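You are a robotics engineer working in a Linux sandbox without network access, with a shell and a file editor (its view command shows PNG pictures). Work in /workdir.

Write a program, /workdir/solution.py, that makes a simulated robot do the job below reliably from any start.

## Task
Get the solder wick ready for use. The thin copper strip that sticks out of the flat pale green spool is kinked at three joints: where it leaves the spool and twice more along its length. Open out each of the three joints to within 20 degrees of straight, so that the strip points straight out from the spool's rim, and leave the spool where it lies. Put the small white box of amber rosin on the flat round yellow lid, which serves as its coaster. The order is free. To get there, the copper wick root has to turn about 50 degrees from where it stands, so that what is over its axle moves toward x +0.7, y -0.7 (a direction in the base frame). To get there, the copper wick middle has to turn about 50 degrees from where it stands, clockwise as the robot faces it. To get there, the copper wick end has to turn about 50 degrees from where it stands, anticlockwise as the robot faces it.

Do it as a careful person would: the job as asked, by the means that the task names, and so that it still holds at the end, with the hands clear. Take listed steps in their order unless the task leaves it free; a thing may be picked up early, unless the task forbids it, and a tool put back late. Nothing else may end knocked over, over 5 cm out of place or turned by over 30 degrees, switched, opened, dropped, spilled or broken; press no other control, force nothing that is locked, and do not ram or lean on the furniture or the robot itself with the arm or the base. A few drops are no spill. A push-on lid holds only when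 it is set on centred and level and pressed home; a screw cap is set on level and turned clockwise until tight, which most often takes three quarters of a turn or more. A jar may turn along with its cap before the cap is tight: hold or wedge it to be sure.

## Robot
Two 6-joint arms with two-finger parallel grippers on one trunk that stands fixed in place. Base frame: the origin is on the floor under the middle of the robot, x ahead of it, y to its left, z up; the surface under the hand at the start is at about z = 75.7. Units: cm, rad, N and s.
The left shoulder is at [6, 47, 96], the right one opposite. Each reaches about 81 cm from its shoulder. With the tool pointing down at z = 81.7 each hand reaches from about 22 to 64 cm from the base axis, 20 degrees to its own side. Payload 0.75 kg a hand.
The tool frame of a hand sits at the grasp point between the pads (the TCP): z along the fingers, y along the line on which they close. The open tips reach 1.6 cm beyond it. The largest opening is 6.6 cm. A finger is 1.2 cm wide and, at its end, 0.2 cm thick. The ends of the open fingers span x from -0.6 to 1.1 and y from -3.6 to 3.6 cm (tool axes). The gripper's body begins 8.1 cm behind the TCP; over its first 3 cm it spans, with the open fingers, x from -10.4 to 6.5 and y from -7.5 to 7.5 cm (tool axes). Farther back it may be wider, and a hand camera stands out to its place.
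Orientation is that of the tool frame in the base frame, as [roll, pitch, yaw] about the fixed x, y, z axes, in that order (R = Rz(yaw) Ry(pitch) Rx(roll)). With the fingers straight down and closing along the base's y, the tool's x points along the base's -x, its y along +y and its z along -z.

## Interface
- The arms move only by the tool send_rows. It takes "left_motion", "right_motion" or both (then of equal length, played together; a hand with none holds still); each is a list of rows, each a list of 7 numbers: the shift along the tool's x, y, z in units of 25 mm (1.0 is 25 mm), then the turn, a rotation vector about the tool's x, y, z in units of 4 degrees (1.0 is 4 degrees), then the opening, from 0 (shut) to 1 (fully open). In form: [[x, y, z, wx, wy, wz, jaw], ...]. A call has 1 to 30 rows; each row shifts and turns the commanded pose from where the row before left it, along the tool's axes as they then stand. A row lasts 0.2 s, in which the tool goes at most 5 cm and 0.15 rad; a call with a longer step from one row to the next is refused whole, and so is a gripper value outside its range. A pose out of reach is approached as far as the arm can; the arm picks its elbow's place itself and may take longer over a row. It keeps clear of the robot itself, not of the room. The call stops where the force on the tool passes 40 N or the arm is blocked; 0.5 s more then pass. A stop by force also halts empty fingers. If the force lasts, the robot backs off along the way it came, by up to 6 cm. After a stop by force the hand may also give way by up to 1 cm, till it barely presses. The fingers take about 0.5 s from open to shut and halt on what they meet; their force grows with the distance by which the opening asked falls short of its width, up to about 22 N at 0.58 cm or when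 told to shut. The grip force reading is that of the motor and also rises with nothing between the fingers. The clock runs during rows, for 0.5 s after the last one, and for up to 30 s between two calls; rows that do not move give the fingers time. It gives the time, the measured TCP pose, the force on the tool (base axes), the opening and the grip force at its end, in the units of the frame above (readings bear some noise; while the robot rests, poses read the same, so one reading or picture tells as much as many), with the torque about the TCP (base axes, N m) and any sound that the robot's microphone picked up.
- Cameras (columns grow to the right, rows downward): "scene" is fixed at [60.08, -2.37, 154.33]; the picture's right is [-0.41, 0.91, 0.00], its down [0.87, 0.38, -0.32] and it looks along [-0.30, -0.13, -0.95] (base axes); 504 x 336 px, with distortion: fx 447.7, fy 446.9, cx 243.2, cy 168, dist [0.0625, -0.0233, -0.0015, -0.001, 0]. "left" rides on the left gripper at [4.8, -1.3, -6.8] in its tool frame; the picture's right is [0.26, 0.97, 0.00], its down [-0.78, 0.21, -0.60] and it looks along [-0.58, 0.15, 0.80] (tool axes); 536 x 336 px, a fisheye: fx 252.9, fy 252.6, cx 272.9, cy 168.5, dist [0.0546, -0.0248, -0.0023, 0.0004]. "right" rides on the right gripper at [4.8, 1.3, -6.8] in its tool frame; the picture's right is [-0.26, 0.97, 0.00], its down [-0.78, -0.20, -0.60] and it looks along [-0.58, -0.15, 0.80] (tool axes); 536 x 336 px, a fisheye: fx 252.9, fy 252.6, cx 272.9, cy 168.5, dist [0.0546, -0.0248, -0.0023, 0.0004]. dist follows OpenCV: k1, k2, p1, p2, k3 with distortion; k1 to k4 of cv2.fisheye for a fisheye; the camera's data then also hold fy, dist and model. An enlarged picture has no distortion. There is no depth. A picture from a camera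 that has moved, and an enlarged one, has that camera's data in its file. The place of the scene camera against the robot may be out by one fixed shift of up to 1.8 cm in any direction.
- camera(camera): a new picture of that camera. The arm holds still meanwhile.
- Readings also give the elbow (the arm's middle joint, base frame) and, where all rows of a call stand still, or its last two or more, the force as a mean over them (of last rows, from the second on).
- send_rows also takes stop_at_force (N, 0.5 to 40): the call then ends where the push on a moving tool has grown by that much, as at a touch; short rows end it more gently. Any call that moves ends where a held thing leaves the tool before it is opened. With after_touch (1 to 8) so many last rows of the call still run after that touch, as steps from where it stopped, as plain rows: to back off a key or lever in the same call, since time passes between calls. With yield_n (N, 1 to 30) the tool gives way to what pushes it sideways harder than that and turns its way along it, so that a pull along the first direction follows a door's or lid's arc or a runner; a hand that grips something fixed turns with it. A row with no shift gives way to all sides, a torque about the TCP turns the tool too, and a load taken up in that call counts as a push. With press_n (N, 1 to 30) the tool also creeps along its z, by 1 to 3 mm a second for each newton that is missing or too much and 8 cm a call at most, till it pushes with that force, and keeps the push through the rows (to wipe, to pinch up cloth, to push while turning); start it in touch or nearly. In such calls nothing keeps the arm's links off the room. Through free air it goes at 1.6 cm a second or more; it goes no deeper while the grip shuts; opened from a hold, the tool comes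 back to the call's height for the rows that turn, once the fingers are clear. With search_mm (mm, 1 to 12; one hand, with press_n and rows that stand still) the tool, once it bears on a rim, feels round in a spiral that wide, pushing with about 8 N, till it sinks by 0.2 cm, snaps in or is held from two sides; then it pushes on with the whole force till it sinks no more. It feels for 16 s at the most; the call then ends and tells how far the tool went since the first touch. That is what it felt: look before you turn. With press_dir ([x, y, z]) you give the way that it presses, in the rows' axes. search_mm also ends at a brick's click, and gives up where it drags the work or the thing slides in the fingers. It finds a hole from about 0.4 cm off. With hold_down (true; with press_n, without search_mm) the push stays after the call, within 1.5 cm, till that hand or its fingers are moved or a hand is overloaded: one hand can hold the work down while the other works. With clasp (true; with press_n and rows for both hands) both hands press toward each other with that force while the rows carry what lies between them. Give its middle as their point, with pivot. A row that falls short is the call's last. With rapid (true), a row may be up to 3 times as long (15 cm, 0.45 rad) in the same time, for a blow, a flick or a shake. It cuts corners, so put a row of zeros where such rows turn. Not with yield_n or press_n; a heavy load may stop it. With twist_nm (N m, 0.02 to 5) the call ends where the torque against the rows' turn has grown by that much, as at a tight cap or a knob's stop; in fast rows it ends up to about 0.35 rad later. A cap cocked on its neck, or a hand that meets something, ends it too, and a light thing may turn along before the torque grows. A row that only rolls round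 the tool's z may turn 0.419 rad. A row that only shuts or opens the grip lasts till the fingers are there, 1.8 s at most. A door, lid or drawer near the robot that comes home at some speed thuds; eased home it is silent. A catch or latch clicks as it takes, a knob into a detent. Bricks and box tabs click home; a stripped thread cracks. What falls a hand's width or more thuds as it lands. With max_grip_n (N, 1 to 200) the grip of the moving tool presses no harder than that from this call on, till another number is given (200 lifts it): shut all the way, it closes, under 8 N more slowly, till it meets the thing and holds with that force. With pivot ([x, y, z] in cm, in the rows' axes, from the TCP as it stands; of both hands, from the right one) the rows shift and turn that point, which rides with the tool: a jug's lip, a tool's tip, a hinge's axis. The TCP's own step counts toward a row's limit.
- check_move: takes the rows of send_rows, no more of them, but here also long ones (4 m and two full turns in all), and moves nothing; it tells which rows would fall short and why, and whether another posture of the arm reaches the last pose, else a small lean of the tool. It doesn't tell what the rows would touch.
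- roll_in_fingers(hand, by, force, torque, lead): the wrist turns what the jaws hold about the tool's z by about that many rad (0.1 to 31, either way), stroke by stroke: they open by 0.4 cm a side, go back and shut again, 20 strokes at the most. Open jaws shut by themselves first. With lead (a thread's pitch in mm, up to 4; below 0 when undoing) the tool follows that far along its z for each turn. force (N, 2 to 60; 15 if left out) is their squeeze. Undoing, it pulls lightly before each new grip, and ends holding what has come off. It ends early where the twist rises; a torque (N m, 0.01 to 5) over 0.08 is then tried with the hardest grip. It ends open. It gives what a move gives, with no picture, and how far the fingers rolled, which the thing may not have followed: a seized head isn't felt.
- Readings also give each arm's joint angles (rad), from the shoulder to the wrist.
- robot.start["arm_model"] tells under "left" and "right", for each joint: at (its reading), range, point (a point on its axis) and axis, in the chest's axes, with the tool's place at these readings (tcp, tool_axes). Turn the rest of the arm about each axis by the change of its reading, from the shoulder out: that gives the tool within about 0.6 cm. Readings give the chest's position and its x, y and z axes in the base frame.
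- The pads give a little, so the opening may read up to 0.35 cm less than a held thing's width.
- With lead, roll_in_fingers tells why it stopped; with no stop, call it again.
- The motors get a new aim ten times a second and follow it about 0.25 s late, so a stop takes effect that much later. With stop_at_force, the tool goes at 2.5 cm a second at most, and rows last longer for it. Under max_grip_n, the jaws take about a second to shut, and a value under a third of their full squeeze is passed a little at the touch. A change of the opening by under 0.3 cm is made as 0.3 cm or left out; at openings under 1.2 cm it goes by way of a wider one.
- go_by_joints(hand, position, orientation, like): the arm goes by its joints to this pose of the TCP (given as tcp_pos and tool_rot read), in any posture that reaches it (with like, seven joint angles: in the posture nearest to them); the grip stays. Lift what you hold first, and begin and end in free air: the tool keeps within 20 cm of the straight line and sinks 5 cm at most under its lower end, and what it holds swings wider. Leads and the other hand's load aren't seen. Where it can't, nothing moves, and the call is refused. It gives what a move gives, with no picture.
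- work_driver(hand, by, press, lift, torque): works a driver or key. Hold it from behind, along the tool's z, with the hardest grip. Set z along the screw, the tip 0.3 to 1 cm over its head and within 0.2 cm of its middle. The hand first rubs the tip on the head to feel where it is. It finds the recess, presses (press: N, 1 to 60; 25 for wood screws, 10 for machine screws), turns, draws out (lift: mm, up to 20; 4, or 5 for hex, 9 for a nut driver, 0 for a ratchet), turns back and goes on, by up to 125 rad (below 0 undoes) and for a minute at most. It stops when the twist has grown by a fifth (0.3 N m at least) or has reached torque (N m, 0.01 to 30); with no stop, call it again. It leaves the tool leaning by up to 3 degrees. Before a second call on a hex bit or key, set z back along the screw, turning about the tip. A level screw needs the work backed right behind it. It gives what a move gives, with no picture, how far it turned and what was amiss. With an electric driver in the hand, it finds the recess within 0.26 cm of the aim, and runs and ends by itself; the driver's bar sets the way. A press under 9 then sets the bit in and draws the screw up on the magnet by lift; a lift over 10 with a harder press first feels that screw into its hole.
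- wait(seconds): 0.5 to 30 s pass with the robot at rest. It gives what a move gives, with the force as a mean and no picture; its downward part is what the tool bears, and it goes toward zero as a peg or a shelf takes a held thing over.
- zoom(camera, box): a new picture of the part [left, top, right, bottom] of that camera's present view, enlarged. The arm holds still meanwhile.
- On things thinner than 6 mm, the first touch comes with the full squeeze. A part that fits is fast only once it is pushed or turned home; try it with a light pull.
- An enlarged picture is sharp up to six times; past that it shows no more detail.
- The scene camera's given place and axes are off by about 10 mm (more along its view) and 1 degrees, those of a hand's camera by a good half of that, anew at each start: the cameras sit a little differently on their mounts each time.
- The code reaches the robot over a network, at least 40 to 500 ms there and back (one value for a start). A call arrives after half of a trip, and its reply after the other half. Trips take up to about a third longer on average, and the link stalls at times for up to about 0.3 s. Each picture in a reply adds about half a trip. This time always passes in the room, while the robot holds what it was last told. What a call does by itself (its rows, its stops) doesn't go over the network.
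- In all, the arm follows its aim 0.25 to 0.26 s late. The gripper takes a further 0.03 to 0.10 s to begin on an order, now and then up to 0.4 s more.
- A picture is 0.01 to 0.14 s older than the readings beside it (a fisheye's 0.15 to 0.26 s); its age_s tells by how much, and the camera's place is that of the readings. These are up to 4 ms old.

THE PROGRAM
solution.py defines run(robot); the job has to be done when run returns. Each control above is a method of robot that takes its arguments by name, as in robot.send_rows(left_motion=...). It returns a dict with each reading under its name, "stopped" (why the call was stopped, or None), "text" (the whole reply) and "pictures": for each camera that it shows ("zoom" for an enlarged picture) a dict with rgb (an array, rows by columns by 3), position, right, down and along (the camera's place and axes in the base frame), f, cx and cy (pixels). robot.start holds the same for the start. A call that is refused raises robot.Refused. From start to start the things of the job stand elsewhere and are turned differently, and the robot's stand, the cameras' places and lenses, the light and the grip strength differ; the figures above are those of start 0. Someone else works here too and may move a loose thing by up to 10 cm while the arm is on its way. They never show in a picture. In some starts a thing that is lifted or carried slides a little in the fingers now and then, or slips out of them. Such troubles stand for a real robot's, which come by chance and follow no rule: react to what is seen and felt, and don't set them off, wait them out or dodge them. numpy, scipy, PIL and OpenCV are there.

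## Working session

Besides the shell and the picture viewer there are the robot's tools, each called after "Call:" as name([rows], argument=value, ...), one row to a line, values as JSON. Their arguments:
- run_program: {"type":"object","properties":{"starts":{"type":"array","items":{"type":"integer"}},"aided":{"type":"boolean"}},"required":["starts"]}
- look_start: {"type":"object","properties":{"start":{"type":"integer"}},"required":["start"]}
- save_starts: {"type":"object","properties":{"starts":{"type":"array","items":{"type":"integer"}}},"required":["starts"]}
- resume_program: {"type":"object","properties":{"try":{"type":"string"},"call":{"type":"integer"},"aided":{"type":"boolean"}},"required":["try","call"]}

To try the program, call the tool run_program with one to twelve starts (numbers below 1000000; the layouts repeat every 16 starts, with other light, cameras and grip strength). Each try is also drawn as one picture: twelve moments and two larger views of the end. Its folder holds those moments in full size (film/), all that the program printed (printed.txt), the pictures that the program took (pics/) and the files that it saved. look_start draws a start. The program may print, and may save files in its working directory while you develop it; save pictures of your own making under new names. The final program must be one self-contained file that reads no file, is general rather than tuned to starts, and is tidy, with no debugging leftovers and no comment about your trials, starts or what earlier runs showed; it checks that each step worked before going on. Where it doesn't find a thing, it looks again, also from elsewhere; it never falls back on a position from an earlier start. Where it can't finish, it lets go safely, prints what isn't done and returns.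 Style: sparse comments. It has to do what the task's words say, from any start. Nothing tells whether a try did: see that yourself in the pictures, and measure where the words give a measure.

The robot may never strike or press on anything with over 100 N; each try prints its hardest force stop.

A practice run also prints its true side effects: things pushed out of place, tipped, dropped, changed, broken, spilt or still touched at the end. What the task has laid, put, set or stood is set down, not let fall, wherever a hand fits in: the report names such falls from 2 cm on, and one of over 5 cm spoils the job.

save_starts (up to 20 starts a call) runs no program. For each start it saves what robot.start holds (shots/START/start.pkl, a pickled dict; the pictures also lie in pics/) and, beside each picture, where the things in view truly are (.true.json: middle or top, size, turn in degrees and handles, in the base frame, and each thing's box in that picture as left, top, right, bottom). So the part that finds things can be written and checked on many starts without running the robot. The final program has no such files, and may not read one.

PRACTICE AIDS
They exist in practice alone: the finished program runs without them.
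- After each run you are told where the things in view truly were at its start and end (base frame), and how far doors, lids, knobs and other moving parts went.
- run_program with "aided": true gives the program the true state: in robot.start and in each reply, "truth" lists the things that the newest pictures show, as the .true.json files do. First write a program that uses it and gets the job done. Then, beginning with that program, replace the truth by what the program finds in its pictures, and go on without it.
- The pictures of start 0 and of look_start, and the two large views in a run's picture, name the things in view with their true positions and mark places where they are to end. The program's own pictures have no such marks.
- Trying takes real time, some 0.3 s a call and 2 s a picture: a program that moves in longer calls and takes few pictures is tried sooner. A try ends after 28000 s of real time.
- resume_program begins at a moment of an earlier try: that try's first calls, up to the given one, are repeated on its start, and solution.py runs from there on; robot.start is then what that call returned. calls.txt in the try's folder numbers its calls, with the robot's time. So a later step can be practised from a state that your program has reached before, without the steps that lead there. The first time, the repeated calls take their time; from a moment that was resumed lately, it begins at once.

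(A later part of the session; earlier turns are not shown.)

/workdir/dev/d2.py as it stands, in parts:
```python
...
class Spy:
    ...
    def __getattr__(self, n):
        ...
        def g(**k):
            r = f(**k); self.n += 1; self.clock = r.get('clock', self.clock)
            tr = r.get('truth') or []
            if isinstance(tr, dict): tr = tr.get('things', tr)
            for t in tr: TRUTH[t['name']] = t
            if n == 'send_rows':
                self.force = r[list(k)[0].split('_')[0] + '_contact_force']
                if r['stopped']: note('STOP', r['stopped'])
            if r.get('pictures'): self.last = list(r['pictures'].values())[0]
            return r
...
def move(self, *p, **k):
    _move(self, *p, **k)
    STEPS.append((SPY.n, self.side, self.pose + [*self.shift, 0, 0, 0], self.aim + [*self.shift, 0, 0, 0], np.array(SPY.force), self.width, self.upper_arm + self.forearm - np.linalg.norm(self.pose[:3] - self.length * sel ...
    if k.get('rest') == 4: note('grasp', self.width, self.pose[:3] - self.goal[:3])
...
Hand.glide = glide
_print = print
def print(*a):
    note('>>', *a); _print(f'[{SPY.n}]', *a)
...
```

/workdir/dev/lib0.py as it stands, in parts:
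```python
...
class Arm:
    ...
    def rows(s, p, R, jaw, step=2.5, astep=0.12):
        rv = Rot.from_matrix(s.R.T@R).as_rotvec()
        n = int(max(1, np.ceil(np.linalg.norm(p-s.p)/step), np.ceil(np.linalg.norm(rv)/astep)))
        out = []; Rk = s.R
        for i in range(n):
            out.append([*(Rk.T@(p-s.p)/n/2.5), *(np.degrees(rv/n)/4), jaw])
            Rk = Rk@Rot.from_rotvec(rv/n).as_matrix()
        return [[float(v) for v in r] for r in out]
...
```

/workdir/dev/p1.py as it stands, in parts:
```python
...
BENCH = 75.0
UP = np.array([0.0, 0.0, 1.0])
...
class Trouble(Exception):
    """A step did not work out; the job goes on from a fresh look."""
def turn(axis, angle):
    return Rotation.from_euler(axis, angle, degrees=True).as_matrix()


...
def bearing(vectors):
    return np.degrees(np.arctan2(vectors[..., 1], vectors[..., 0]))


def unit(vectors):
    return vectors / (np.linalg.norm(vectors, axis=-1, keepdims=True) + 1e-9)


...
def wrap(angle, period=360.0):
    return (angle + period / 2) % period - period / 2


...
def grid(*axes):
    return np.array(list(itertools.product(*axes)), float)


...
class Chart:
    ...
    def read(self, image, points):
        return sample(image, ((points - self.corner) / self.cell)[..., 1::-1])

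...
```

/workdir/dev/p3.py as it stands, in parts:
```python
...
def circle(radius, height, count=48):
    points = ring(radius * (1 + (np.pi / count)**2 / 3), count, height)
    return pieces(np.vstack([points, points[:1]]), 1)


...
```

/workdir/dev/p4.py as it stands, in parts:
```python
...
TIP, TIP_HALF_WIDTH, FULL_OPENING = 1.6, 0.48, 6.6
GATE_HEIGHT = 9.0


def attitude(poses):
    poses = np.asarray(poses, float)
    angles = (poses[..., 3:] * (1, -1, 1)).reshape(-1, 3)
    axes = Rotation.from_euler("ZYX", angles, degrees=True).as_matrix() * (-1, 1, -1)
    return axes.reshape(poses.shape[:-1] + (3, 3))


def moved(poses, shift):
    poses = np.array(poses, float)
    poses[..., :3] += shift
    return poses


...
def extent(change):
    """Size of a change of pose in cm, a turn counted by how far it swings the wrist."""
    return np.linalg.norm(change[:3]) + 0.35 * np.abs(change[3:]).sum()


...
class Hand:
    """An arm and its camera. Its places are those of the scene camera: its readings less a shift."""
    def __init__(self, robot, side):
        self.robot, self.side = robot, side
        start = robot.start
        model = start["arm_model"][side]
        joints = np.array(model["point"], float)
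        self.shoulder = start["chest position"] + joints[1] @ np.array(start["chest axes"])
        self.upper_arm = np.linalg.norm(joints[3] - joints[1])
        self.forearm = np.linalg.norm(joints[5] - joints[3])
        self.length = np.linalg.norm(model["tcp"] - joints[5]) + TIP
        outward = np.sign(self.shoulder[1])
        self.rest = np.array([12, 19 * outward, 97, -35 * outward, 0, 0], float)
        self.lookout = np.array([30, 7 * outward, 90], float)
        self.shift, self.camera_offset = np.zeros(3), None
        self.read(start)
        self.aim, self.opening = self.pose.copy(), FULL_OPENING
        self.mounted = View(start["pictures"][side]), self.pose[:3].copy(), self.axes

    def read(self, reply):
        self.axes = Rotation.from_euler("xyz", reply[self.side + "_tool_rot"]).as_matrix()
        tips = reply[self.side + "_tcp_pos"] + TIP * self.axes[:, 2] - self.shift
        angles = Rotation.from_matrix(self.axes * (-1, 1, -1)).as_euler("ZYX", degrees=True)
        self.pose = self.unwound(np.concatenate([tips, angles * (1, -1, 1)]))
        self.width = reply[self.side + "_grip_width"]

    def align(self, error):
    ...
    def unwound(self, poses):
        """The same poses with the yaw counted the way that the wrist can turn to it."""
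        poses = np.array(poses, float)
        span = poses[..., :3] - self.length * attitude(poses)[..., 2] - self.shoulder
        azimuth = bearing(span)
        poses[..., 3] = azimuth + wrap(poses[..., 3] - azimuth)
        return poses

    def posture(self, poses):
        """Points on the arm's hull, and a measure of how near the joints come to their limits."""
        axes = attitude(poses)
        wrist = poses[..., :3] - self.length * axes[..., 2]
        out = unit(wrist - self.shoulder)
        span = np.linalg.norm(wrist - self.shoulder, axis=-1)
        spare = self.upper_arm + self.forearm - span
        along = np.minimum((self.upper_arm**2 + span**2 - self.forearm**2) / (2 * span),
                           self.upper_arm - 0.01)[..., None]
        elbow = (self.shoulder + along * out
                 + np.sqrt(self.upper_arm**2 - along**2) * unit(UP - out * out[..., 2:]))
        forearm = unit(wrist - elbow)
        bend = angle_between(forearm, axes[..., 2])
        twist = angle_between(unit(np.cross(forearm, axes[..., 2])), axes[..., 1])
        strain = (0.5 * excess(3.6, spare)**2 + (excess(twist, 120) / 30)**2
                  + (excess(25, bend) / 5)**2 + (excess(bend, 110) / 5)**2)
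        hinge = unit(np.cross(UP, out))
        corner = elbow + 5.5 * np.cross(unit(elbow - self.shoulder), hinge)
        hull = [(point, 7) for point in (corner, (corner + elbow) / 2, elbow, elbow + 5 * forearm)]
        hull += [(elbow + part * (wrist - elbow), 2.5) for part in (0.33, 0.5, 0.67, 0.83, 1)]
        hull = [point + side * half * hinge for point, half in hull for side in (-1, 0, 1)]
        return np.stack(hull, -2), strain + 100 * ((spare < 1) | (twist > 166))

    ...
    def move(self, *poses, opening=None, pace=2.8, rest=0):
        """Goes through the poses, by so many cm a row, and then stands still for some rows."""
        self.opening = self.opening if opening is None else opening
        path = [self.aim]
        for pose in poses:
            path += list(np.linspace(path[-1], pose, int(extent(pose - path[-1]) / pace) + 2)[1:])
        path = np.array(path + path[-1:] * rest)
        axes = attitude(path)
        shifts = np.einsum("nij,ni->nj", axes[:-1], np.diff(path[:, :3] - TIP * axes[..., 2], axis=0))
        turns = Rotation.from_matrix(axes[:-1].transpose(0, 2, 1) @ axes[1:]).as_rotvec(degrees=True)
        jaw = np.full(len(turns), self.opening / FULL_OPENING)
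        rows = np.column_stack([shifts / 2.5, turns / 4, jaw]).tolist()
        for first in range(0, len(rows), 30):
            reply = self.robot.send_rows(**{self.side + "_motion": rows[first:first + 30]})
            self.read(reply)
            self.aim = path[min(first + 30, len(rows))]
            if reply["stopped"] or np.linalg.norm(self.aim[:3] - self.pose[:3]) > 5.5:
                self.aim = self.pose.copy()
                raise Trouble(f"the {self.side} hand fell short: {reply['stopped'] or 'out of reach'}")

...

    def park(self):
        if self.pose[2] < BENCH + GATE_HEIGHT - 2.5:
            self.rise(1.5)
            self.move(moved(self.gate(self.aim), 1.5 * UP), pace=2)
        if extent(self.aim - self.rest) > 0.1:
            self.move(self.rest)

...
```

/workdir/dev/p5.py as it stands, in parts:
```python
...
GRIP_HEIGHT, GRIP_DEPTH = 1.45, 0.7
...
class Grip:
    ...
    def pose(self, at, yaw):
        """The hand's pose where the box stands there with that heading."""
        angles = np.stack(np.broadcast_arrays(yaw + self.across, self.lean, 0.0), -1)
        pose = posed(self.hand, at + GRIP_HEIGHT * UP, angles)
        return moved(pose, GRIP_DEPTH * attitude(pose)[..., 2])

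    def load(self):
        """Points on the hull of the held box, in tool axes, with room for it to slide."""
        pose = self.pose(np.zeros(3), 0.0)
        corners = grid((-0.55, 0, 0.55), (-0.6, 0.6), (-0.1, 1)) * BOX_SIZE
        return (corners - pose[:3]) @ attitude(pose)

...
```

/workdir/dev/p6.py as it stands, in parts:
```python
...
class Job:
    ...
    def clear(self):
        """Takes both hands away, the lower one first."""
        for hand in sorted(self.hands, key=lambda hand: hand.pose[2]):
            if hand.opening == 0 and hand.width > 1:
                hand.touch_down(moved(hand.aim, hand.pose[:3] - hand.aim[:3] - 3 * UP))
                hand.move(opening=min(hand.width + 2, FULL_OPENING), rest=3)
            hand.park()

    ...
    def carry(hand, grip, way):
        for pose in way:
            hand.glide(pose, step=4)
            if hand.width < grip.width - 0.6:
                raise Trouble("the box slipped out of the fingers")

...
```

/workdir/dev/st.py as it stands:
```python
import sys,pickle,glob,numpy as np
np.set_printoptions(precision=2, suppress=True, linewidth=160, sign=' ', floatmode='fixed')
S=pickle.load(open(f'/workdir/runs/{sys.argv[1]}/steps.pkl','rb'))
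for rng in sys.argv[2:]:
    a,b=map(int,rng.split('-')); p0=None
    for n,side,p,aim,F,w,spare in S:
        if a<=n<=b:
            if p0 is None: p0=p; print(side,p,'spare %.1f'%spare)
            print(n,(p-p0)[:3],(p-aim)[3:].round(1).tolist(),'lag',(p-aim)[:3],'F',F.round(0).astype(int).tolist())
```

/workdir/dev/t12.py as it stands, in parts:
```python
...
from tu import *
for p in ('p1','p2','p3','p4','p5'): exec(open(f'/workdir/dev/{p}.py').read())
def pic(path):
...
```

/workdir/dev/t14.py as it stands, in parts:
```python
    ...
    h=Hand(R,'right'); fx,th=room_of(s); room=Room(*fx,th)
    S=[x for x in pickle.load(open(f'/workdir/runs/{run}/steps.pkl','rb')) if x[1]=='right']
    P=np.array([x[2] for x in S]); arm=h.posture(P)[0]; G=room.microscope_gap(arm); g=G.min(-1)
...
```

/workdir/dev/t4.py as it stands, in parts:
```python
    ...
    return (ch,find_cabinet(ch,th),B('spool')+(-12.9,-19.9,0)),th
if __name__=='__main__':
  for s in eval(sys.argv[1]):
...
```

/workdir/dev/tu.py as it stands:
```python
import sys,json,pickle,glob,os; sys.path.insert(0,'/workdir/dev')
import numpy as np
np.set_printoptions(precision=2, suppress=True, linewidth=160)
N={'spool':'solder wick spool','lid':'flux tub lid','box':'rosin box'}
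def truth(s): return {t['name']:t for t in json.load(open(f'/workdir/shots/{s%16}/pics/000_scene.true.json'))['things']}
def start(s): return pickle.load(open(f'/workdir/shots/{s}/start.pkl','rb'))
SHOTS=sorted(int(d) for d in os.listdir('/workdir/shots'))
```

```bash
cd /workdir/dev; python3 st.py 017_start106 218-252 273-306; python3 - <<'E'
import pickle,cv2,numpy as np
L=pickle.load(open('/workdir/runs/017_start106/log.pkl','rb'))
ims=[cv2.resize(np.asarray(L[k]['pic']['rgb'])[...,::-1],(400,400)) for k in (23,24,25,28,29,33,36,39)]
cv2.imwrite('/tmp/m.png',np.vstack([np.hstack(ims[:4]),np.hstack(ims[4:])]))
E
```

```text
left [43.78  0.61 75.56  6.97 36.21 -0.21] spare 6.5
218 [ 0.00  0.00  0.00] [0.2, 0.2, -0.2] lag [-0.10 -0.16  0.39] F [-9, 19, 4]
219 [ 0.08 -0.02  0.20] [-0.1, 0.3, 0.1] lag [-0.13 -0.05  0.09] F [-7, 12, 4]
220 [ 0.09  0.03  0.17] [-0.2, 0.1, 0.2] lag [-0.15  0.11 -0.44] F [-5, 9, 2]
221 [ 0.07  0.01  0.34] [-0.6, -0.1, 0.6] lag [-0.19  0.25 -0.76] F [-7, 12, -2]
222 [-0.08  0.40  0.35] [-1.4, -0.5, 2.2] lag [-0.26  0.65 -2.26] F [4, -6, -10]
223 [ 0.02  0.17  1.73] [-1.3, -0.6, 2.4] lag [-0.25  0.82 -2.38] F [0, 1, -10]
224 [ 0.06 -0.02  2.39] [-1.4, -0.7, 2.5] lag [-0.18  0.79 -2.38] F [0, 1, -9]
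225 [ 1.83  0.13  2.69] [-1.6, -1.0, 2.7] lag [-0.44  0.55 -2.08] F [2, -7, -7]
226 [ 4.26  0.60  2.82] [-0.6, -0.6, 1.7] lag [-0.27  0.38 -1.65] F [8, -14, -4]
227 [ 6.04  1.06  2.69] [-0.8, -0.9, 1.6] lag [-0.33  0.29 -1.35] F [3, -7, -4]
228 [ 8.00  1.57  2.94] [-0.4, -0.6, 1.2] lag [-0.44  0.30 -0.80] F [-7, 9, -1]
229 [ 10.29   1.54   4.05] [0.1, 0.1, -0.0] lag [-0.24 -0.08  0.45] F [-10, 10, 4]
230 [ 12.19   2.28   2.68] [0.4, 0.3, -0.4] lag [-0.22 -0.08  0.47] F [-12, 12, 5]
231 [ 14.33   2.45   2.55] [0.2, 0.2, -0.4] lag [-0.16 -0.27  0.49] F [-19, 19, 5]
232 [ 16.35   2.99   2.40] [-0.1, 0.1, -0.1] lag [-0.16 -0.28  0.50] F [-21, 19, 4]
233 [ 16.38   2.96   2.42] [-0.1, 0.2, -0.1] lag [-0.13 -0.31  0.52] F [-21, 19, 5]
235 [ 15.88   2.62   2.08] [0.2, -0.1, 0.1] lag [ 0.47  0.26 -0.46] F [17, -14, -3]
236 [ 14.85   1.95   2.10] [-0.3, -0.8, 0.4] lag [ 0.03  0.17 -1.42] F [18, -16, -7]
237 [ 14.57   2.17   2.23] [-0.6, -1.9, 0.8] lag [-0.68  0.30 -2.26] F [-6, 5, -6]
238 [ 15.58   1.63   4.88] [-0.4, -0.5, 0.2] lag [-0.39 -0.11 -0.45] F [-17, 15, 1]
239 [ 15.67   1.64   4.93] [-0.2, -0.5, 0.0] lag [-0.27 -0.14 -0.15] F [-7, 6, 2]
240 [ 15.60   1.67   4.53] [-0.3, -0.5, -0.1] lag [-0.24 -0.14 -0.30] F [11, -10, 1]
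241 [ 15.64   1.64   4.53] [-0.2, -0.3, -0.2] lag [-0.11 -0.23 -0.04] F [10, -9, 2]
242 [ 15.27   1.99   3.29] [-0.4, -1.0, 0.2] lag [-0.36  0.04 -1.04] F [15, -14, -1]
243 [ 15.34   1.97   3.43] [-0.3, -0.8, 0.1] lag [-0.41  0.11 -0.64] F [-14, 14, 1]
244 [ 15.57   1.73   3.93] [-0.1, -0.1, -0.2] lag [-0.24 -0.05  0.11] F [-19, 18, 2]
245 [ 15.61   1.73   3.94] [0.0, -0.1, -0.1] lag [-0.09 -0.13  0.37] F [-1, 1, 3]
246 [ 15.76   1.62   5.24] [-0.1, -0.4, -0.1] lag [-0.28  0.05 -0.24] F [-17, 17, 0]
247 [ 15.79   1.58   5.32] [0.0, -0.3, -0.2] lag [-0.25  0.01 -0.16] F [-12, 11, 2]
248 [ 15.79   1.52   5.59] [0.0, -0.4, -0.3] lag [-0.34  0.02 -0.39] F [-16, 15, -1]
249 [ 15.78   1.51   5.79] [-0.1, -0.6, -0.2] lag [-0.42  0.02 -0.69] F [-15, 14, 0]
250 [ 15.65   1.68   5.83] [-0.3, -1.3, 0.2] lag [-0.56  0.12 -1.69] F [-10, 8, -5]
251 [ 15.89   1.54   7.12] [-0.2, -1.1, 0.1] lag [-0.47  0.08 -1.39] F [-11, 10, -4]
252 [ 14.86   2.38   5.24] [-0.2, -2.1, 0.5] lag [-0.37  0.33 -2.49] F [24, -23, -6]
left [ 59.58   2.28  77.43 -21.41  39.13  -0.49] spare 3.6
273 [ 0.00  0.00  0.00] [0.1, 0.1, -0.5] lag [-0.19 -0.24  0.39] F [-4, 3, 4]
274 [-0.02  0.07  0.12] [0.0, -0.2, -0.3] lag [-0.30 -0.09  0.01] F [-18, 17, 3]
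275 [ 0.13 -0.12  0.71] [0.1, -0.1, -0.4] lag [-0.28 -0.12  0.09] F [-19, 18, 4]
276 [ 0.13 -0.11  0.68] [0.1, -0.2, -0.4] lag [-0.14 -0.23 -0.44] F [9, -9, -2]
277 [-0.17  0.22  0.05] [-0.2, -1.1, 0.1] lag [-0.32 -0.01 -1.61] F [21, -21, -6]
278 [-0.03  0.09  0.88] [-0.3, -1.1, 0.2] lag [-0.45  0.16 -1.28] F [-12, 11, -2]
279 [ 0.09  0.00  1.30] [-0.3, -1.1, 0.2] lag [-0.36  0.17 -1.19] F [-12, 12, -2]
280 [-0.95  0.26  0.08] [-0.3, -1.9, 0.7] lag [-0.29  0.50 -2.33] F [22, -21, -7]
281 [-1.32  0.15  0.38] [-0.4, -2.5, 0.8] lag [-0.58  0.72 -3.16] F [0, 0, -10]
282 [-0.93 -0.28  1.83] [-0.5, -2.0, 0.6] lag [-0.48  0.51 -2.55] F [-3, 4, -7]
283 [-0.91 -0.34  1.72] [-0.5, -1.8, 0.4] lag [-0.36  0.24 -2.04] F [20, -21, -5]
284 [-1.99  0.10  0.61] [-0.4, -2.4, 1.1] lag [-0.42  0.52 -2.65] F [22, -22, -9]
285 [-2.06 -0.00  0.94] [-0.6, -2.5, 1.2] lag [-0.55  0.70 -2.93] F [0, 2, -9]
286 [-2.04 -0.02  1.03] [-0.5, -2.4, 1.2] lag [-0.54  0.68 -2.84] F [0, 0, -9]
288 [-2.41 -0.33  1.42] [-0.4, -2.3, 1.0] lag [-0.34  0.51 -2.57] F [21, -22, -8]
289 [-2.44 -0.39  1.36] [-0.4, -2.1, 0.9] lag [-0.33  0.42 -2.38] F [19, -20, -9]
290 [-2.54 -0.37  1.07] [-0.6, -2.1, 0.8] lag [-0.41  0.35 -2.42] F [18, -20, -8]
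291 [-2.61 -0.34  0.90] [-0.7, -2.1, 0.8] lag [-0.52  0.27 -2.34] F [19, -20, -8]
292 [-2.49 -0.29  0.94] [-0.6, -1.9, 0.6] lag [-0.48  0.21 -2.05] F [10, -12, -4]
293 [-2.48 -0.32  0.90] [-0.6, -1.7, 0.6] lag [-0.43  0.12 -1.84] F [15, -16, -5]
294 [-2.51 -0.30  0.79] [-0.6, -1.6, 0.5] lag [-0.41  0.05 -1.70] F [16, -18, -5]
295 [-2.51 -0.16  0.55] [-0.7, -1.6, 0.5] lag [-0.37  0.11 -1.69] F [15, -16, -5]
296 [-2.52 -0.10  0.40] [-0.5, -1.5, 0.5] lag [-0.30  0.20 -1.59] F [15, -16, -4]
297 [-2.53 -0.05  0.27] [-0.3, -1.5, 0.5] lag [-0.23  0.31 -1.47] F [15, -15, -5]
298 [-2.58 -0.10  0.27] [-0.3, -1.4, 0.5] lag [-0.20  0.37 -1.22] F [5, -4, -2]
299 [-2.60 -0.18  0.32] [-0.2, -1.2, 0.4] lag [-0.19  0.35 -0.92] F [1, -1, -1]
300 [-2.55 -0.27  0.39] [-0.2, -1.0, 0.3] lag [-0.13  0.25 -0.60] F [0, 2, 2]
301 [-2.47 -0.36  0.48] [0.0, -0.6, -0.0] lag [ 0.01  0.05 -0.26] F [6, -7, 1]
302 [-2.40 -0.49  1.28] [-0.4, -1.3, 0.4] lag [-0.31  0.26 -1.39] F [-9, 9, -4]
303 [-2.44 -0.52  1.30] [-0.1, -1.4, 0.1] lag [-0.35  0.23 -1.37] F [-8, 9, -3]
304 [-2.32 -0.64  1.80] [-0.2, -1.5, 0.1] lag [-0.32  0.19 -1.37] F [-8, 9, -3]
305 [-2.43 -0.40  1.64] [-0.5, -2.0, 0.7] lag [-0.31  0.32 -2.53] F [22, -21, -9]
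306 [-2.49 -0.33  2.61] [-0.4, -1.9, 0.8] lag [-0.35  0.50 -2.72] F [8, -8, -10]
```

View /tmp/m.png

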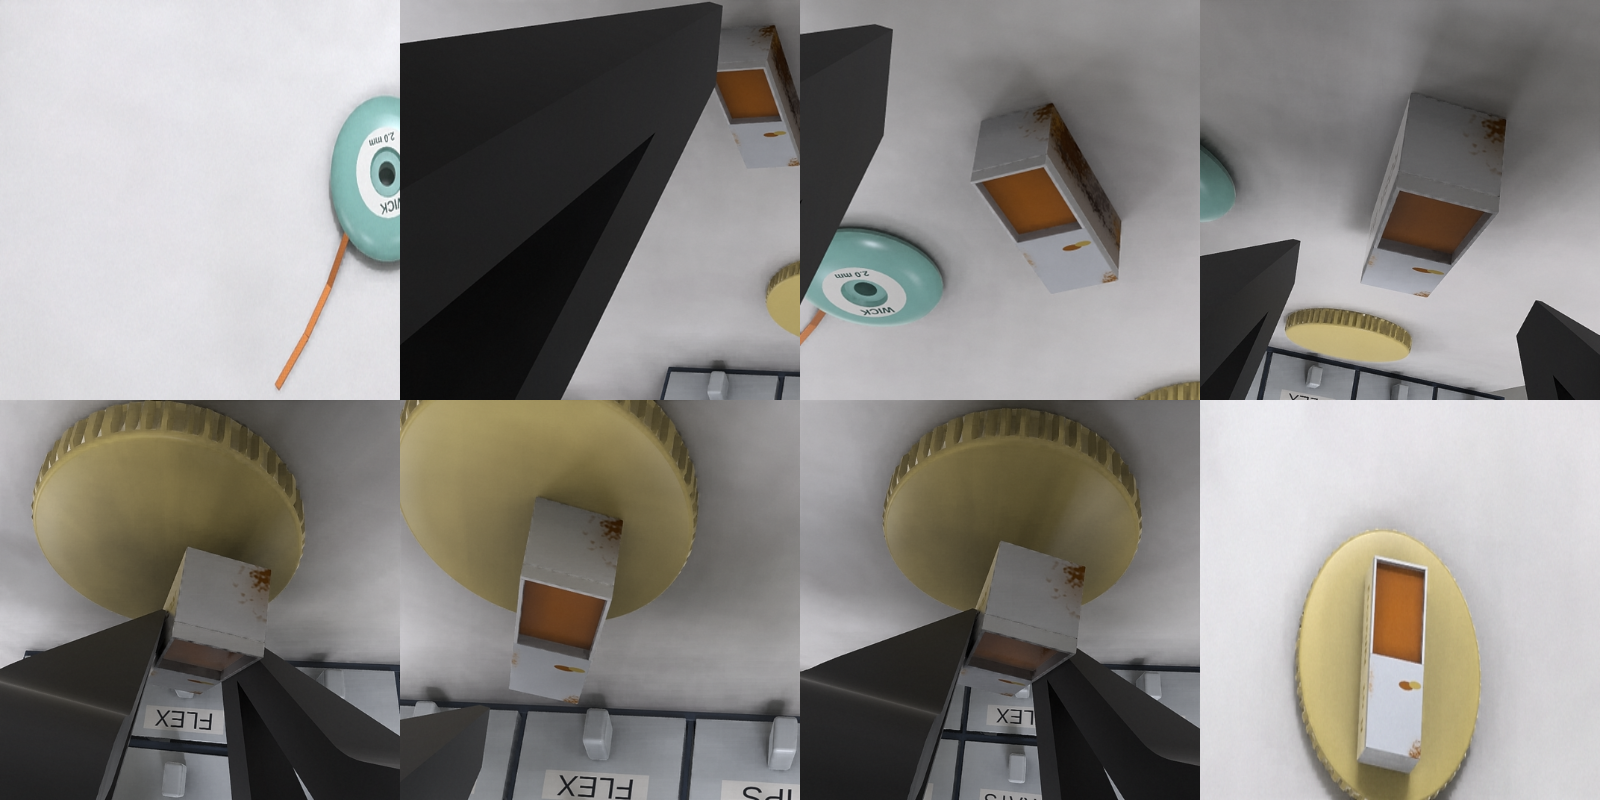

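```bash
cd /workdir/dev; cat > t15.py <<'E'
import sys,pickle
from tu import *
for p in ('p1','p4'): exec(open(f'/workdir/dev/{p}.py').read())
import matplotlib; matplotlib.use('Agg'); import matplotlib.pyplot as plt
U,F,L=30.584,30.0,21.58
ALONG=np.array([[0,0,-1],[0,1,0],[1,0,0]]).T  # columns
def joints(pose,S):
    R=attitude(pose); w=pose[:3]-L*R[:,2]-S; d=np.linalg.norm(w)
    az=bearing(w); up=np.degrees(np.arcsin(w[2]/d)+np.arccos(np.clip((U*U+d*d-F*F)/(2*U*d),-1,1)))
    el=np.degrees(np.arccos(np.clip((d*d-U*U-F*F)/(2*U*F),-1,1)))
    Rf=turn('ZY',[az,90+el-up])
    return np.array([az,up,el,*Rotation.from_matrix(Rf.T@R).as_euler('ZYZ',degrees=True)])
if __name__=='__main__':
  runs=sys.argv[1:]
  fig,ax=plt.subplots(6,len(runs),figsize=(8*len(runs),13),squeeze=False)
  for c,r in enumerate(runs):
    run,side=r.split(':'); S=np.array([6,47 if side=='left' else -47,96.])
    D=[x for x in pickle.load(open(f'/workdir/runs/{run}/steps.pkl','rb')) if x[1]==side]
    n=np.array([x[0] for x in D]); q=np.array([joints(x[2],S) for x in D]); a=np.array([joints(x[3],S) for x in D])
    e=wrap(q-a); dq=wrap(np.diff(q,axis=0,prepend=q[:1]))
    for j in range(6):
        ax[j,c].plot(n,e[:,j],'-',c='0.8')
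        for m,col in ((dq[:,j]>0.25,'r'),(dq[:,j]<-0.25,'b'),(abs(dq[:,j])<=0.25,'0.5')): ax[j,c].plot(n[m],e[m,j],'.',c=col)
        ax[j,c].set_ylabel(f'j{j}'); ax[j,c].grid()
    ax[0,c].set_title(r)
  plt.tight_layout(); plt.savefig('/tmp/m.png',dpi=70)
E
python3 t15.py 017_start106:left 017_start101:right 016_start104:right
```

```text
Traceback (most recent call last):
  File "/workdir/dev/t15.py", line 4, in <module>
    import matplotlib; matplotlib.use('Agg'); import matplotlib.pyplot as plt
    ^^^^^^^^^^^^^^^^^
ModuleNotFoundError: No module named 'matplotlib'
```

View /tmp/m.png

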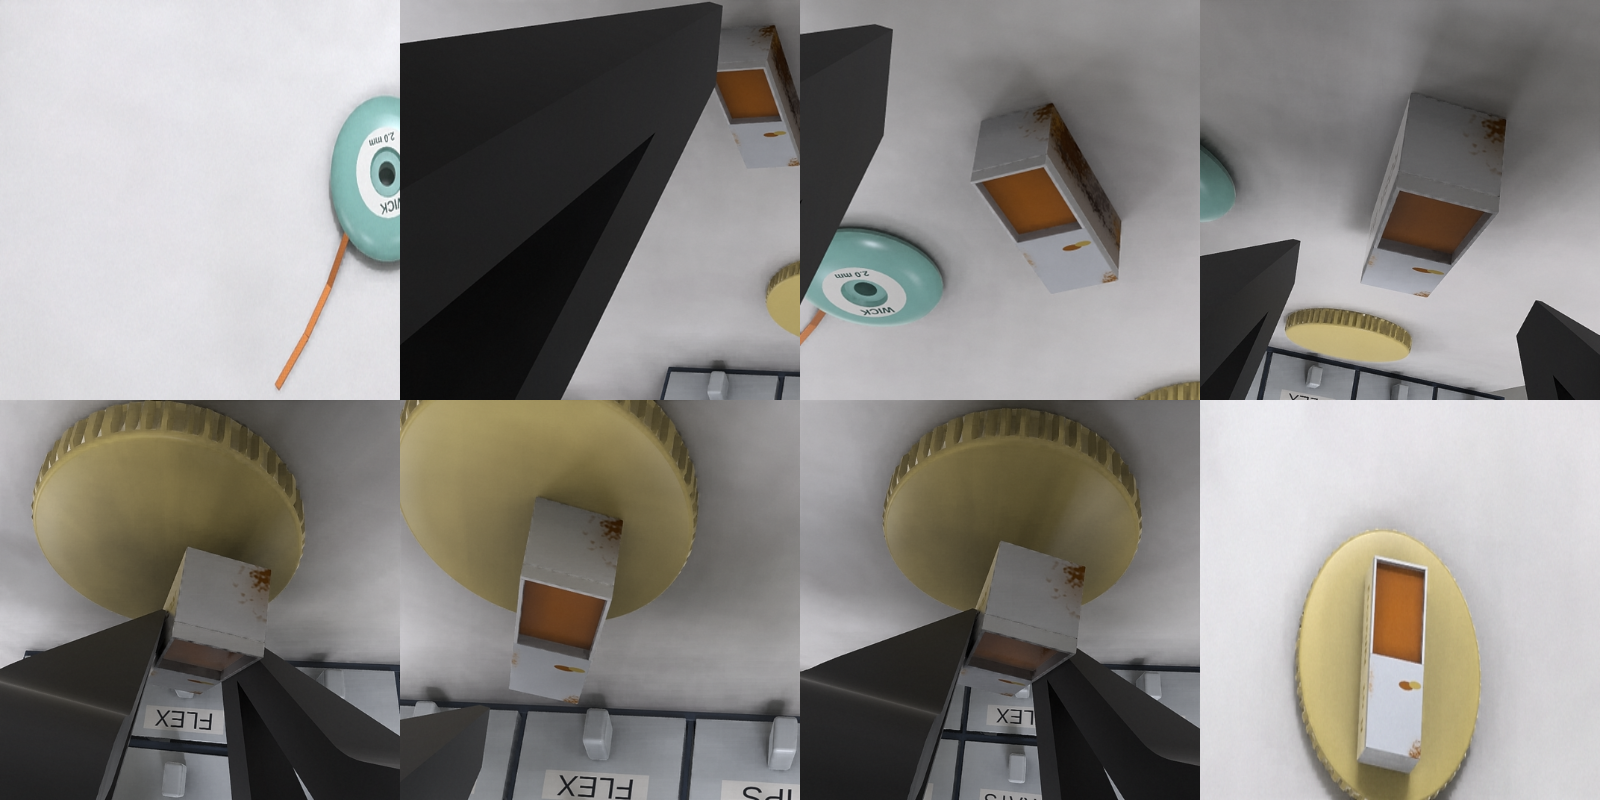

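```bash
cd /workdir/dev; python3 - <<'E'
s=open('t15.py').read()
s=s.replace("import matplotlib; matplotlib.use('Agg'); import matplotlib.pyplot as plt\n","")
s=s[:s.index("if __name__")]+'''if __name__=='__main__':
  runs=sys.argv[1:]; W,H=520,170; M=np.full((6*H,W*len(runs),3),255,np.uint8)
  for c,r in enumerate(runs):
    run,side=r.split(':'); S=np.array([6,47 if side=='left' else -47,96.])
    D=[x for x in pickle.load(open(f'/workdir/runs/{run}/steps.pkl','rb')) if x[1]==side][:170]
    q=np.array([joints(x[2],S) for x in D]); a=np.array([joints(x[3],S) for x in D])
    e=wrap(q-a); dq=wrap(np.diff(q,axis=0,prepend=q[:1]))
    for j in range(6):
        for v in range(-2,3): cv2.line(M,(c*W,j*H+H//2-v*30),(c*W+W-10,j*H+H//2-v*30),(120,120,120) if v==0 else (220,220,220))
        cv2.putText(M,f'j{j} '+r*(j==0),(c*W,j*H+14),0,0.45,(0,0,0))
        for k in range(len(D)):
            cv2.circle(M,(c*W+int(k*(W-10)/len(D)),int(j*H+H//2-np.clip(e[k,j],-2.8,2.8)*30)),2,(0,0,255) if dq[k,j]>.2 else (255,0,0) if dq[k,j]<-.2 else (170,170,170),-1)
  cv2.imwrite('/tmp/m.png',M)
'''
open('t15.py','w').write(s)
E
python3 t15.py 017_start106:left 017_start101:right 016_start104:right
```

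```text
(no output)
```

View /tmp/m.png

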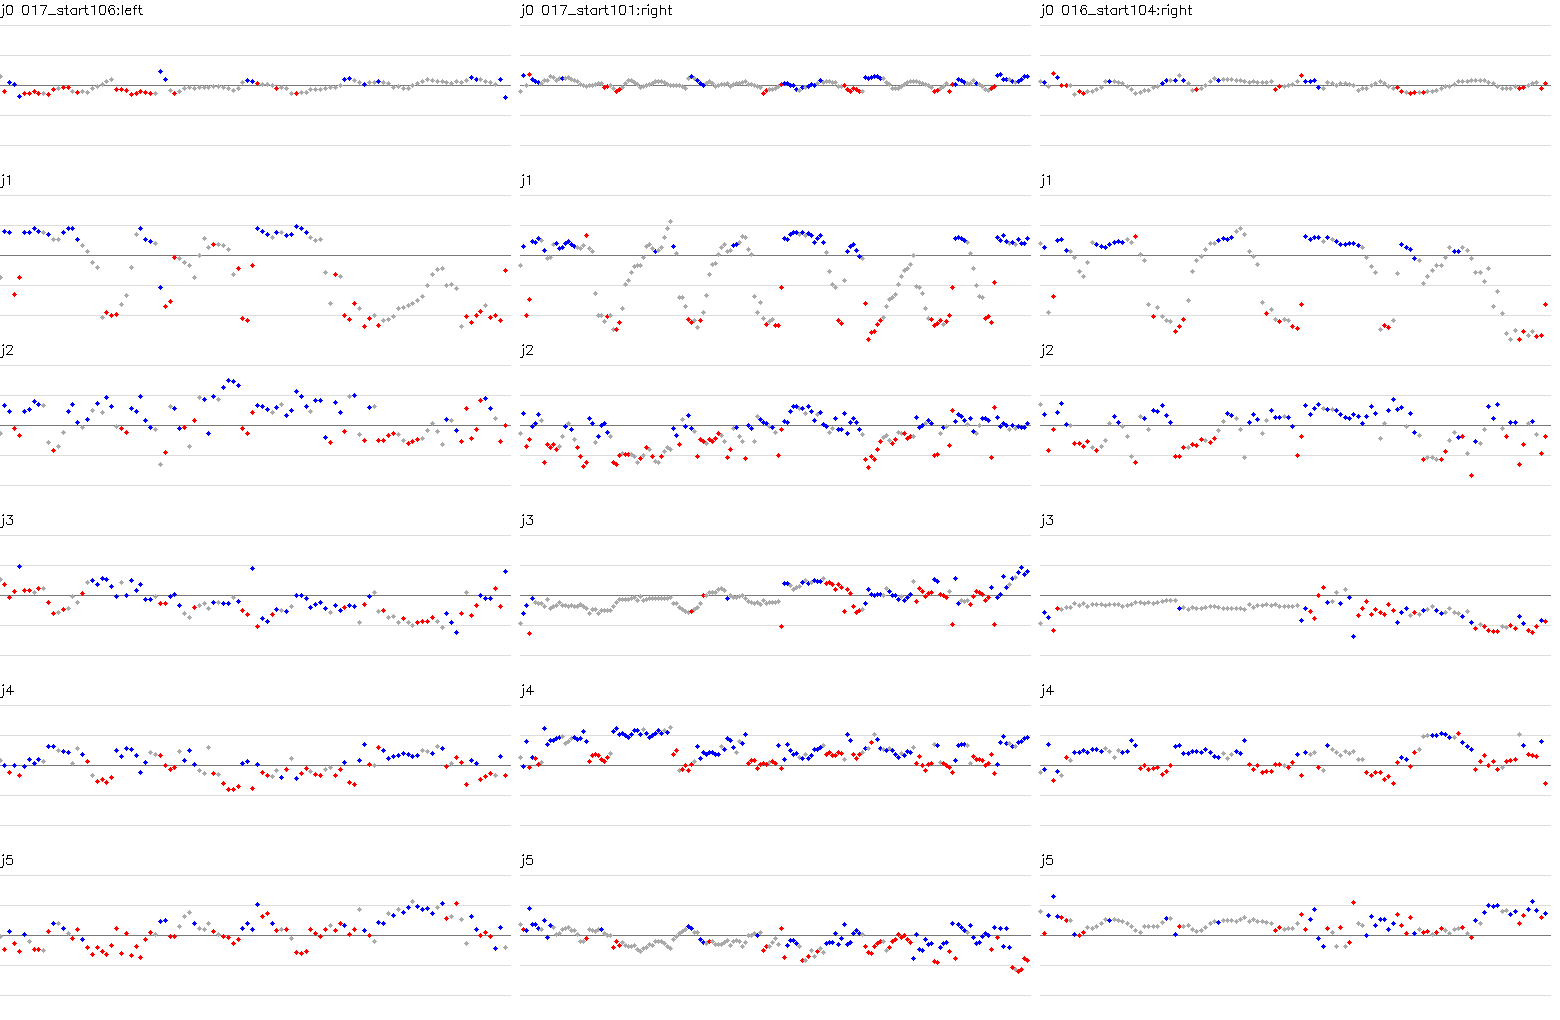

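```bash
cd /workdir/dev; cat > t16.py <<'E'
from t15 import *
for d in sorted(glob.glob('/workdir/runs/01[4-9]*/steps.pkl')):
  A=pickle.load(open(d,'rb'))
  for side in ('left','right'):
    S=np.array([6,47 if side=='left' else -47,96.]); D=[x for x in A if x[1]==side]
    if len(D)<40: continue
    q=np.array([joints(x[2],S) for x in D]); a=np.array([joints(x[3],S) for x in D]); z=np.array([x[2][2] for x in D])
    e=wrap(q-a); dq=wrap(np.diff(q,axis=0,prepend=q[:1])); ok=(z<84)&(np.abs(dq).max(1)<9)
    out=''
    for j in range(6):
        u,w=e[ok&(dq[:,j]>.3),j],e[ok&(dq[:,j]<-.3),j]
        out+=' | %5.2f %5.2f'%((np.median(w)-np.median(u))/2,(np.median(w)+np.median(u))/2) if len(u)>1 and len(w)>1 else ' |            '
        if j in(1,2) and len(u)>1 and len(w)>1: out+=' (%.2f %.2f)'%(u.std(),w.std())
    print(d.split('/')[-2][:12].ljust(12),side[0],out)
E
python3 t16.py
```

```text
015_start12  r  |  0.17 -0.09 |  1.14 -0.83 (0.20 0.18) |  0.52 -0.28 (0.26 0.26) |  0.05 -0.33 |  0.31  0.20 |  0.19  0.12
016_start100 r  |  0.13  0.04 |  1.19 -0.79 (0.67 0.28) |  0.36 -0.36 (0.51 0.38) |  0.10 -0.15 |  0.20  0.35 |  0.07 -0.06
016_start101 r  |  0.18  0.35 |  0.64 -1.20 (1.94 1.18) |  0.50 -1.22 (0.44 0.57) |  0.23  0.22 |  0.36  1.34 |  0.46 -0.77
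016_start102 r  |  0.09 -0.04 |  1.35 -1.05 (1.05 0.21) |  0.43 -0.52 (0.30 0.37) |  0.13 -0.03 |  0.23  0.32 |  0.14 -0.07
016_start103 r  |  0.17 -0.05 |  1.18 -0.69 (1.03 0.33) |  0.59 -0.36 (0.31 0.45) |  0.28 -0.14 |  0.24  0.15 |  0.09 -0.01
016_start104 r  |  0.14 -0.01 |  1.38 -1.01 (0.82 0.17) |  0.57 -0.23 (0.33 0.25) |  0.03 -0.66 |  0.27  0.19 |  0.16  0.41
016_start105 l  |  0.16  0.04 |  1.32 -0.79 (0.53 0.15) |  0.44 -0.19 (0.28 0.25) |  0.14  0.14 |  0.27  0.29 |  0.23  0.21
017_start101 r  |  0.14  0.01 |  1.31 -0.86 (0.52 0.18) |  0.45 -0.37 (0.27 0.20) |  0.10  0.10 |  0.31  0.37 |  0.21 -0.19
017_start105 l  |  0.16  0.02 |  1.24 -0.69 (0.75 0.13) |  0.40 -0.02 (0.44 0.28) |  0.29  0.19 |  0.24  0.23 |  0.27  0.16
017_start106 l  |  0.20 -0.02 |  1.40 -0.63 (0.73 0.11) |  0.52  0.13 (0.40 0.37) |  0.17 -0.29 |  0.29 -0.01 |  0.22  0.16
017_start106 r  |  0.18 -0.07 |  1.42 -1.08 (0.91 0.23) |  0.58 -0.47 (0.33 0.42) |  0.11 -0.10 |  0.24  0.40 |  0.15  0.05
017_start107 r  |  0.12  0.00 |  1.27 -0.86 (0.77 0.15) |  0.52 -0.06 (0.34 0.35) |  0.09  0.21 |  0.30  0.25 |  0.17 -0.12
017_start108 r  |  0.21 -0.13 |  1.31 -0.87 (0.81 0.17) |  0.44 -0.12 (0.35 0.32) |  0.09 -0.08 |  0.32  0.16 |  0.15 -0.01
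017_start109 r  |  0.14  0.07 |  1.47 -0.95 (1.05 0.22) |  0.47 -0.64 (0.36 0.48) |  0.03  0.32 |  0.24  0.51 |  0.13 -0.06
017_start110 l  |  0.19  0.08 |  1.33 -0.73 (0.57 0.17) |  0.50 -0.01 (0.30 0.24) |  0.05 -0.37 |  0.26 -0.10 |  0.09  0.22
017_start111 l  |  0.18  0.01 |  1.32 -0.77 (0.81 0.19) |  0.54 -0.18 (0.47 0.43) |             |  0.24  0.17 |  0.09  0.09
```

```bash
cd /workdir/dev; cp p4.py p4_old.py; python3 - <<'E'
s=open('p4.py').read()
s=s.replace('''GATE_HEIGHT = 9.0
''','''GATE_HEIGHT = 9.0
# How far each joint's aim may stray to either side before the joint overcomes its friction.
PLAY = np.array([0.14, 1.25, 0.45, 0.1, 0.25, 0.15])
''')
s=s.replace('''def moved(poses, shift):''','''def forearm_axes(joints):
    return turn("ZY", (joints[0], 90 - joints[1] + joints[2]))


def moved(poses, shift):''')
s=s.replace('''        self.aim, self.opening = self.pose.copy(), FULL_OPENING
''','''        self.aim, self.opening, self.slack = self.pose.copy(), FULL_OPENING, 0 * PLAY
''')
s=s.replace('''        tips = reply[self.side + "_tcp_pos"] + TIP * self.axes[:, 2] - self.shift
        angles = Rotation.from_matrix(self.axes * (-1, 1, -1)).as_euler("ZYX", degrees=True)
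        self.pose = self.unwound(np.concatenate([tips, angles * (1, -1, 1)]))
        self.width = reply[self.side + "_grip_width"]
''','''        self.pose = self.pose_of(reply[self.side + "_tcp_pos"] + TIP * self.axes[:, 2] - self.shift, self.axes)
        self.width = reply[self.side + "_grip_width"]

    def pose_of(self, tips, axes):
        angles = Rotation.from_matrix(axes * (-1, 1, -1)).as_euler("ZYX", degrees=True)
        return self.unwound(np.concatenate([tips, angles * (1, -1, 1)]))
''')
s=s.replace('''    def posture(self, poses):''','''    def joints(self, pose):
        """Angles of the shoulder (round and up), the elbow and the wrist (roll, bend and twist)."""
        axes, upper, fore = attitude(pose), self.upper_arm, self.forearm
        span = pose[:3] - self.length * axes[:, 2] - self.shoulder
        elbow = np.arccos(np.clip((span @ span - upper**2 - fore**2) / (2 * upper * fore), -1, 1))
        up = np.arcsin(unit(span)[2]) + np.arctan2(fore * np.sin(elbow), upper + fore * np.cos(elbow))
        arm = [bearing(span), np.degrees(up), np.degrees(elbow)]
        return np.append(arm, Rotation.from_matrix(forearm_axes(arm).T @ axes).as_euler("ZYZ", degrees=True))

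    def pose_at(self, joints):
        upper, fore = turn("ZY", (joints[0], 90 - joints[1])), forearm_axes(joints)
        axes = fore @ turn("ZYZ", joints[3:])
        span = self.upper_arm * upper + self.forearm * fore + self.length * axes
        return self.pose_of(self.shoulder + span[:, 2], axes)

    def posture(self, poses):''')
a=s.index("        for first in range(0, len(rows), 30):"); b=s.index("    def park(self):")
s=s[:a]+'''        for change in np.diff([self.joints(pose) for pose in path], axis=0):
            self.slack = np.clip(self.slack + wrap(change), -PLAY, PLAY)
        for first in range(0, len(rows), 30):
            reply = self.robot.send_rows(**{self.side + "_motion": rows[first:first + 30]})
            self.read(reply)
            self.aim = path[min(first + 30, len(rows))]
            if reply["stopped"] or np.linalg.norm(self.aim[:3] - self.pose[:3]) > 5.5:
                self.aim, self.slack = self.pose.copy(), 0 * PLAY
                raise Trouble(f"the {self.side} hand fell short: {reply['stopped'] or 'out of reach'}")

    def step_to(self, pose):
        """Takes up the play of the joints that turn back, then turns each by what it still lacks."""
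        lack = wrap(self.joints(pose) - self.joints(self.pose))
        lack[np.abs(lack) < 0.06] = 0
        taut = self.joints(self.aim) + np.where(lack == 0, 0, np.sign(lack) * PLAY - self.slack)
        self.move(self.pose_at(taut), self.pose_at(taut + lack), pace=1.8)

    def glide(self, pose, step=0.7, within=0.6):
        """Goes to the pose along a straight line, in steps that each make up for the last one's error."""
        for point in np.linspace(self.pose, pose, int(extent(pose - self.pose) / step) + 2)[1:]:
            self.step_to(point)
        for _ in range(3):
            if np.linalg.norm(pose[:3] - self.pose[:3]) > within:
                self.step_to(pose)

    def touch_down(self, pose):
        """Sinks toward the pose, and on below it, till something bears the hand; then lets up."""
        start, step = self.pose, 0.25
        free_aim, lost = self.aim, 0.0
        while self.pose[2] > pose[2] - 2.5:
            height = self.pose[2]
            part = np.clip((start[2] - height + step) / max(start[2] - pose[2], 0.1), 0, 1)
            point = start + part * (pose - start)
            point[2] = height - step
            self.step_to(point)
            lost += self.pose[2] - point[2]
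            if height - self.pose[2] > 0.6 * step:
                free_aim, lost = self.aim, 0.0
            elif lost > np.interp(self.pose[2] - pose[2], (0, 0.8), (0.65, 2.2)):
                self.move(free_aim)
                return
        raise Trouble(f"the {self.side} hand met nothing where it went down")

    def rise(self, height):
        self.glide(moved(self.pose, height * UP), step=0.8)

'''+s[b:]
open('p4.py','w').write(s)
s=open('p6.py').read()
s=s.replace("hand.touch_down(moved(hand.aim, hand.pose[:3] - hand.aim[:3] - 3 * UP))","hand.touch_down(np.array([*hand.pose[:2], BENCH + GRIP_HEIGHT, *hand.pose[3:]]))")
s=s.replace("hand.glide(pose, step=4)","hand.glide(pose, step=2.5)")
open('p6.py','w').write(s)
s=open('d2.py').read()
s=s.replace("if n == 'send_rows':\n","if n == 'send_rows':\n                self.q = r[list(k)[0].split('_')[0] + '_joint angles']\n")
s=s.replace("self.length * self.axes[:, 2] - self.shoulder)))","self.length * self.axes[:, 2] - self.shoulder), np.degrees(SPY.q), getattr(self, 'point', None)))\n    self.point = None")
s=s.replace("_print = print","""_step = Hand.step_to
def step_to(self, pose):
    self.point = pose + [*self.shift, 0, 0, 0]; _step(self, pose)
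Hand.step_to = step_to
_print = print""")
open('d2.py','w').write(s)
s=open('st.py').read()
s=s.replace("for n,side,p,aim,F,w,spare in S:","for n,side,p,aim,F,w,spare,*more in S:")
s=s.replace("print(n,(p-p0)[:3],(p-aim)[3:].round(1).tolist(),'lag',(p-aim)[:3],'F',F.round(0).astype(int).tolist())","print(n,(p-p0)[:3],'err',(p-more[1])[:3] if more and more[1] is not None else '-','lagz %.1f'%(p-aim)[2],'F',F.round(0).astype(int).tolist())")
open('st.py','w').write(s)
E
cat > e8.py <<'E'

def run(robot):
    job = Job(robot); job.clear()
    for hand, spots in zip(job.hands, ([(59, 3, 85, -21, 39, 0), (44, 1, 84, 7, 36, 0)], [(57, -14, 84, -7, 45, 0), (45, -8, 84, 45, 5, -6)])):
        for p in spots:
            p = hand.unwound(p)
            if hand.side == 'right' and p[0] > 50: p = hand.unwound((56, -6, 86, 5, 40, 0))
            hand.move(p)
            for d, st in (((0, 0, -1.5), .7), ((0, 0, 2), .8), ((0, 0, -1), .26), ((-3, 0, 0), 2.5), ((3, 0, 0), 2.5), ((0, 4, 0), 2.5), ((0, -4, 0), 2.5), ((.4, 0, 0), .7), ((-.4, 0, 0), .7), ((0, 0, -1), .26)):
                p = moved(p, d); hand.glide(p, step=st)
        hand.park()
E
./mk.sh p1.py p2.py p3.py p4.py p5.py p6.py e8.py d2.py; python3 - <<'E'
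from tu import *
for p in ('p1','p4'): exec(open(f'/workdir/dev/{p}.py').read())
for s in (0,1,2):
  class R: start=start(s)
  for side in ('left','right'):
    h=Hand(R,side); q=h.joints(h.pose); print(q,np.degrees(R.start[side+'_joint angles']),np.abs(h.pose_at(q)-h.pose).max(),h.upper_arm,h.forearm,h.length)
E
```

```text
1228 /workdir/solution.py
[-54.99  47.35  50.4   -0.07  87.74 -54.78] [55.   31.4   0.   61.48  0.11 87.78 54.77] 3.8122038859000895e-10 30.589712322936283 30.00042999691838 21.572007911073943
[25.85 81.52 92.55  0.09 79.37 25.85] [ 25.9   -2.69   0.   103.71   0.11  79.53  25.78] 5.852740514455945e-10 30.584751102469347 29.99960999746497 21.57053078914028
[-54.77  48.48  53.29   0.09  86.   -54.68] [54.72 30.31  0.   64.52  0.   86.   54.6 ] 3.7636027627740987e-10 30.586987429297448 29.997714912972953 21.58196436789937
[41.77 66.82 76.82 -0.09 80.99 41.46] [41.83 11.97  0.   88.01 -0.11 81.07 41.48] 4.823306198886712e-10 30.582880832256468 30.004834610442362 21.573384790765935
[-41.76  65.79  76.75   0.03  79.76 -41.67] [41.83 13.01  0.   87.89  0.   79.7  41.71] 4.673239573094179e-10 30.589310224325096 30.003823089733086 21.5714471183237
[44.39 56.22 65.34 -0.02 80.9  44.66] [44.4  22.57  0.   76.49  0.   81.02 44.58] 4.0525094391341554e-10 30.587989472994135 29.999401660699835 21.57001251877425
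```

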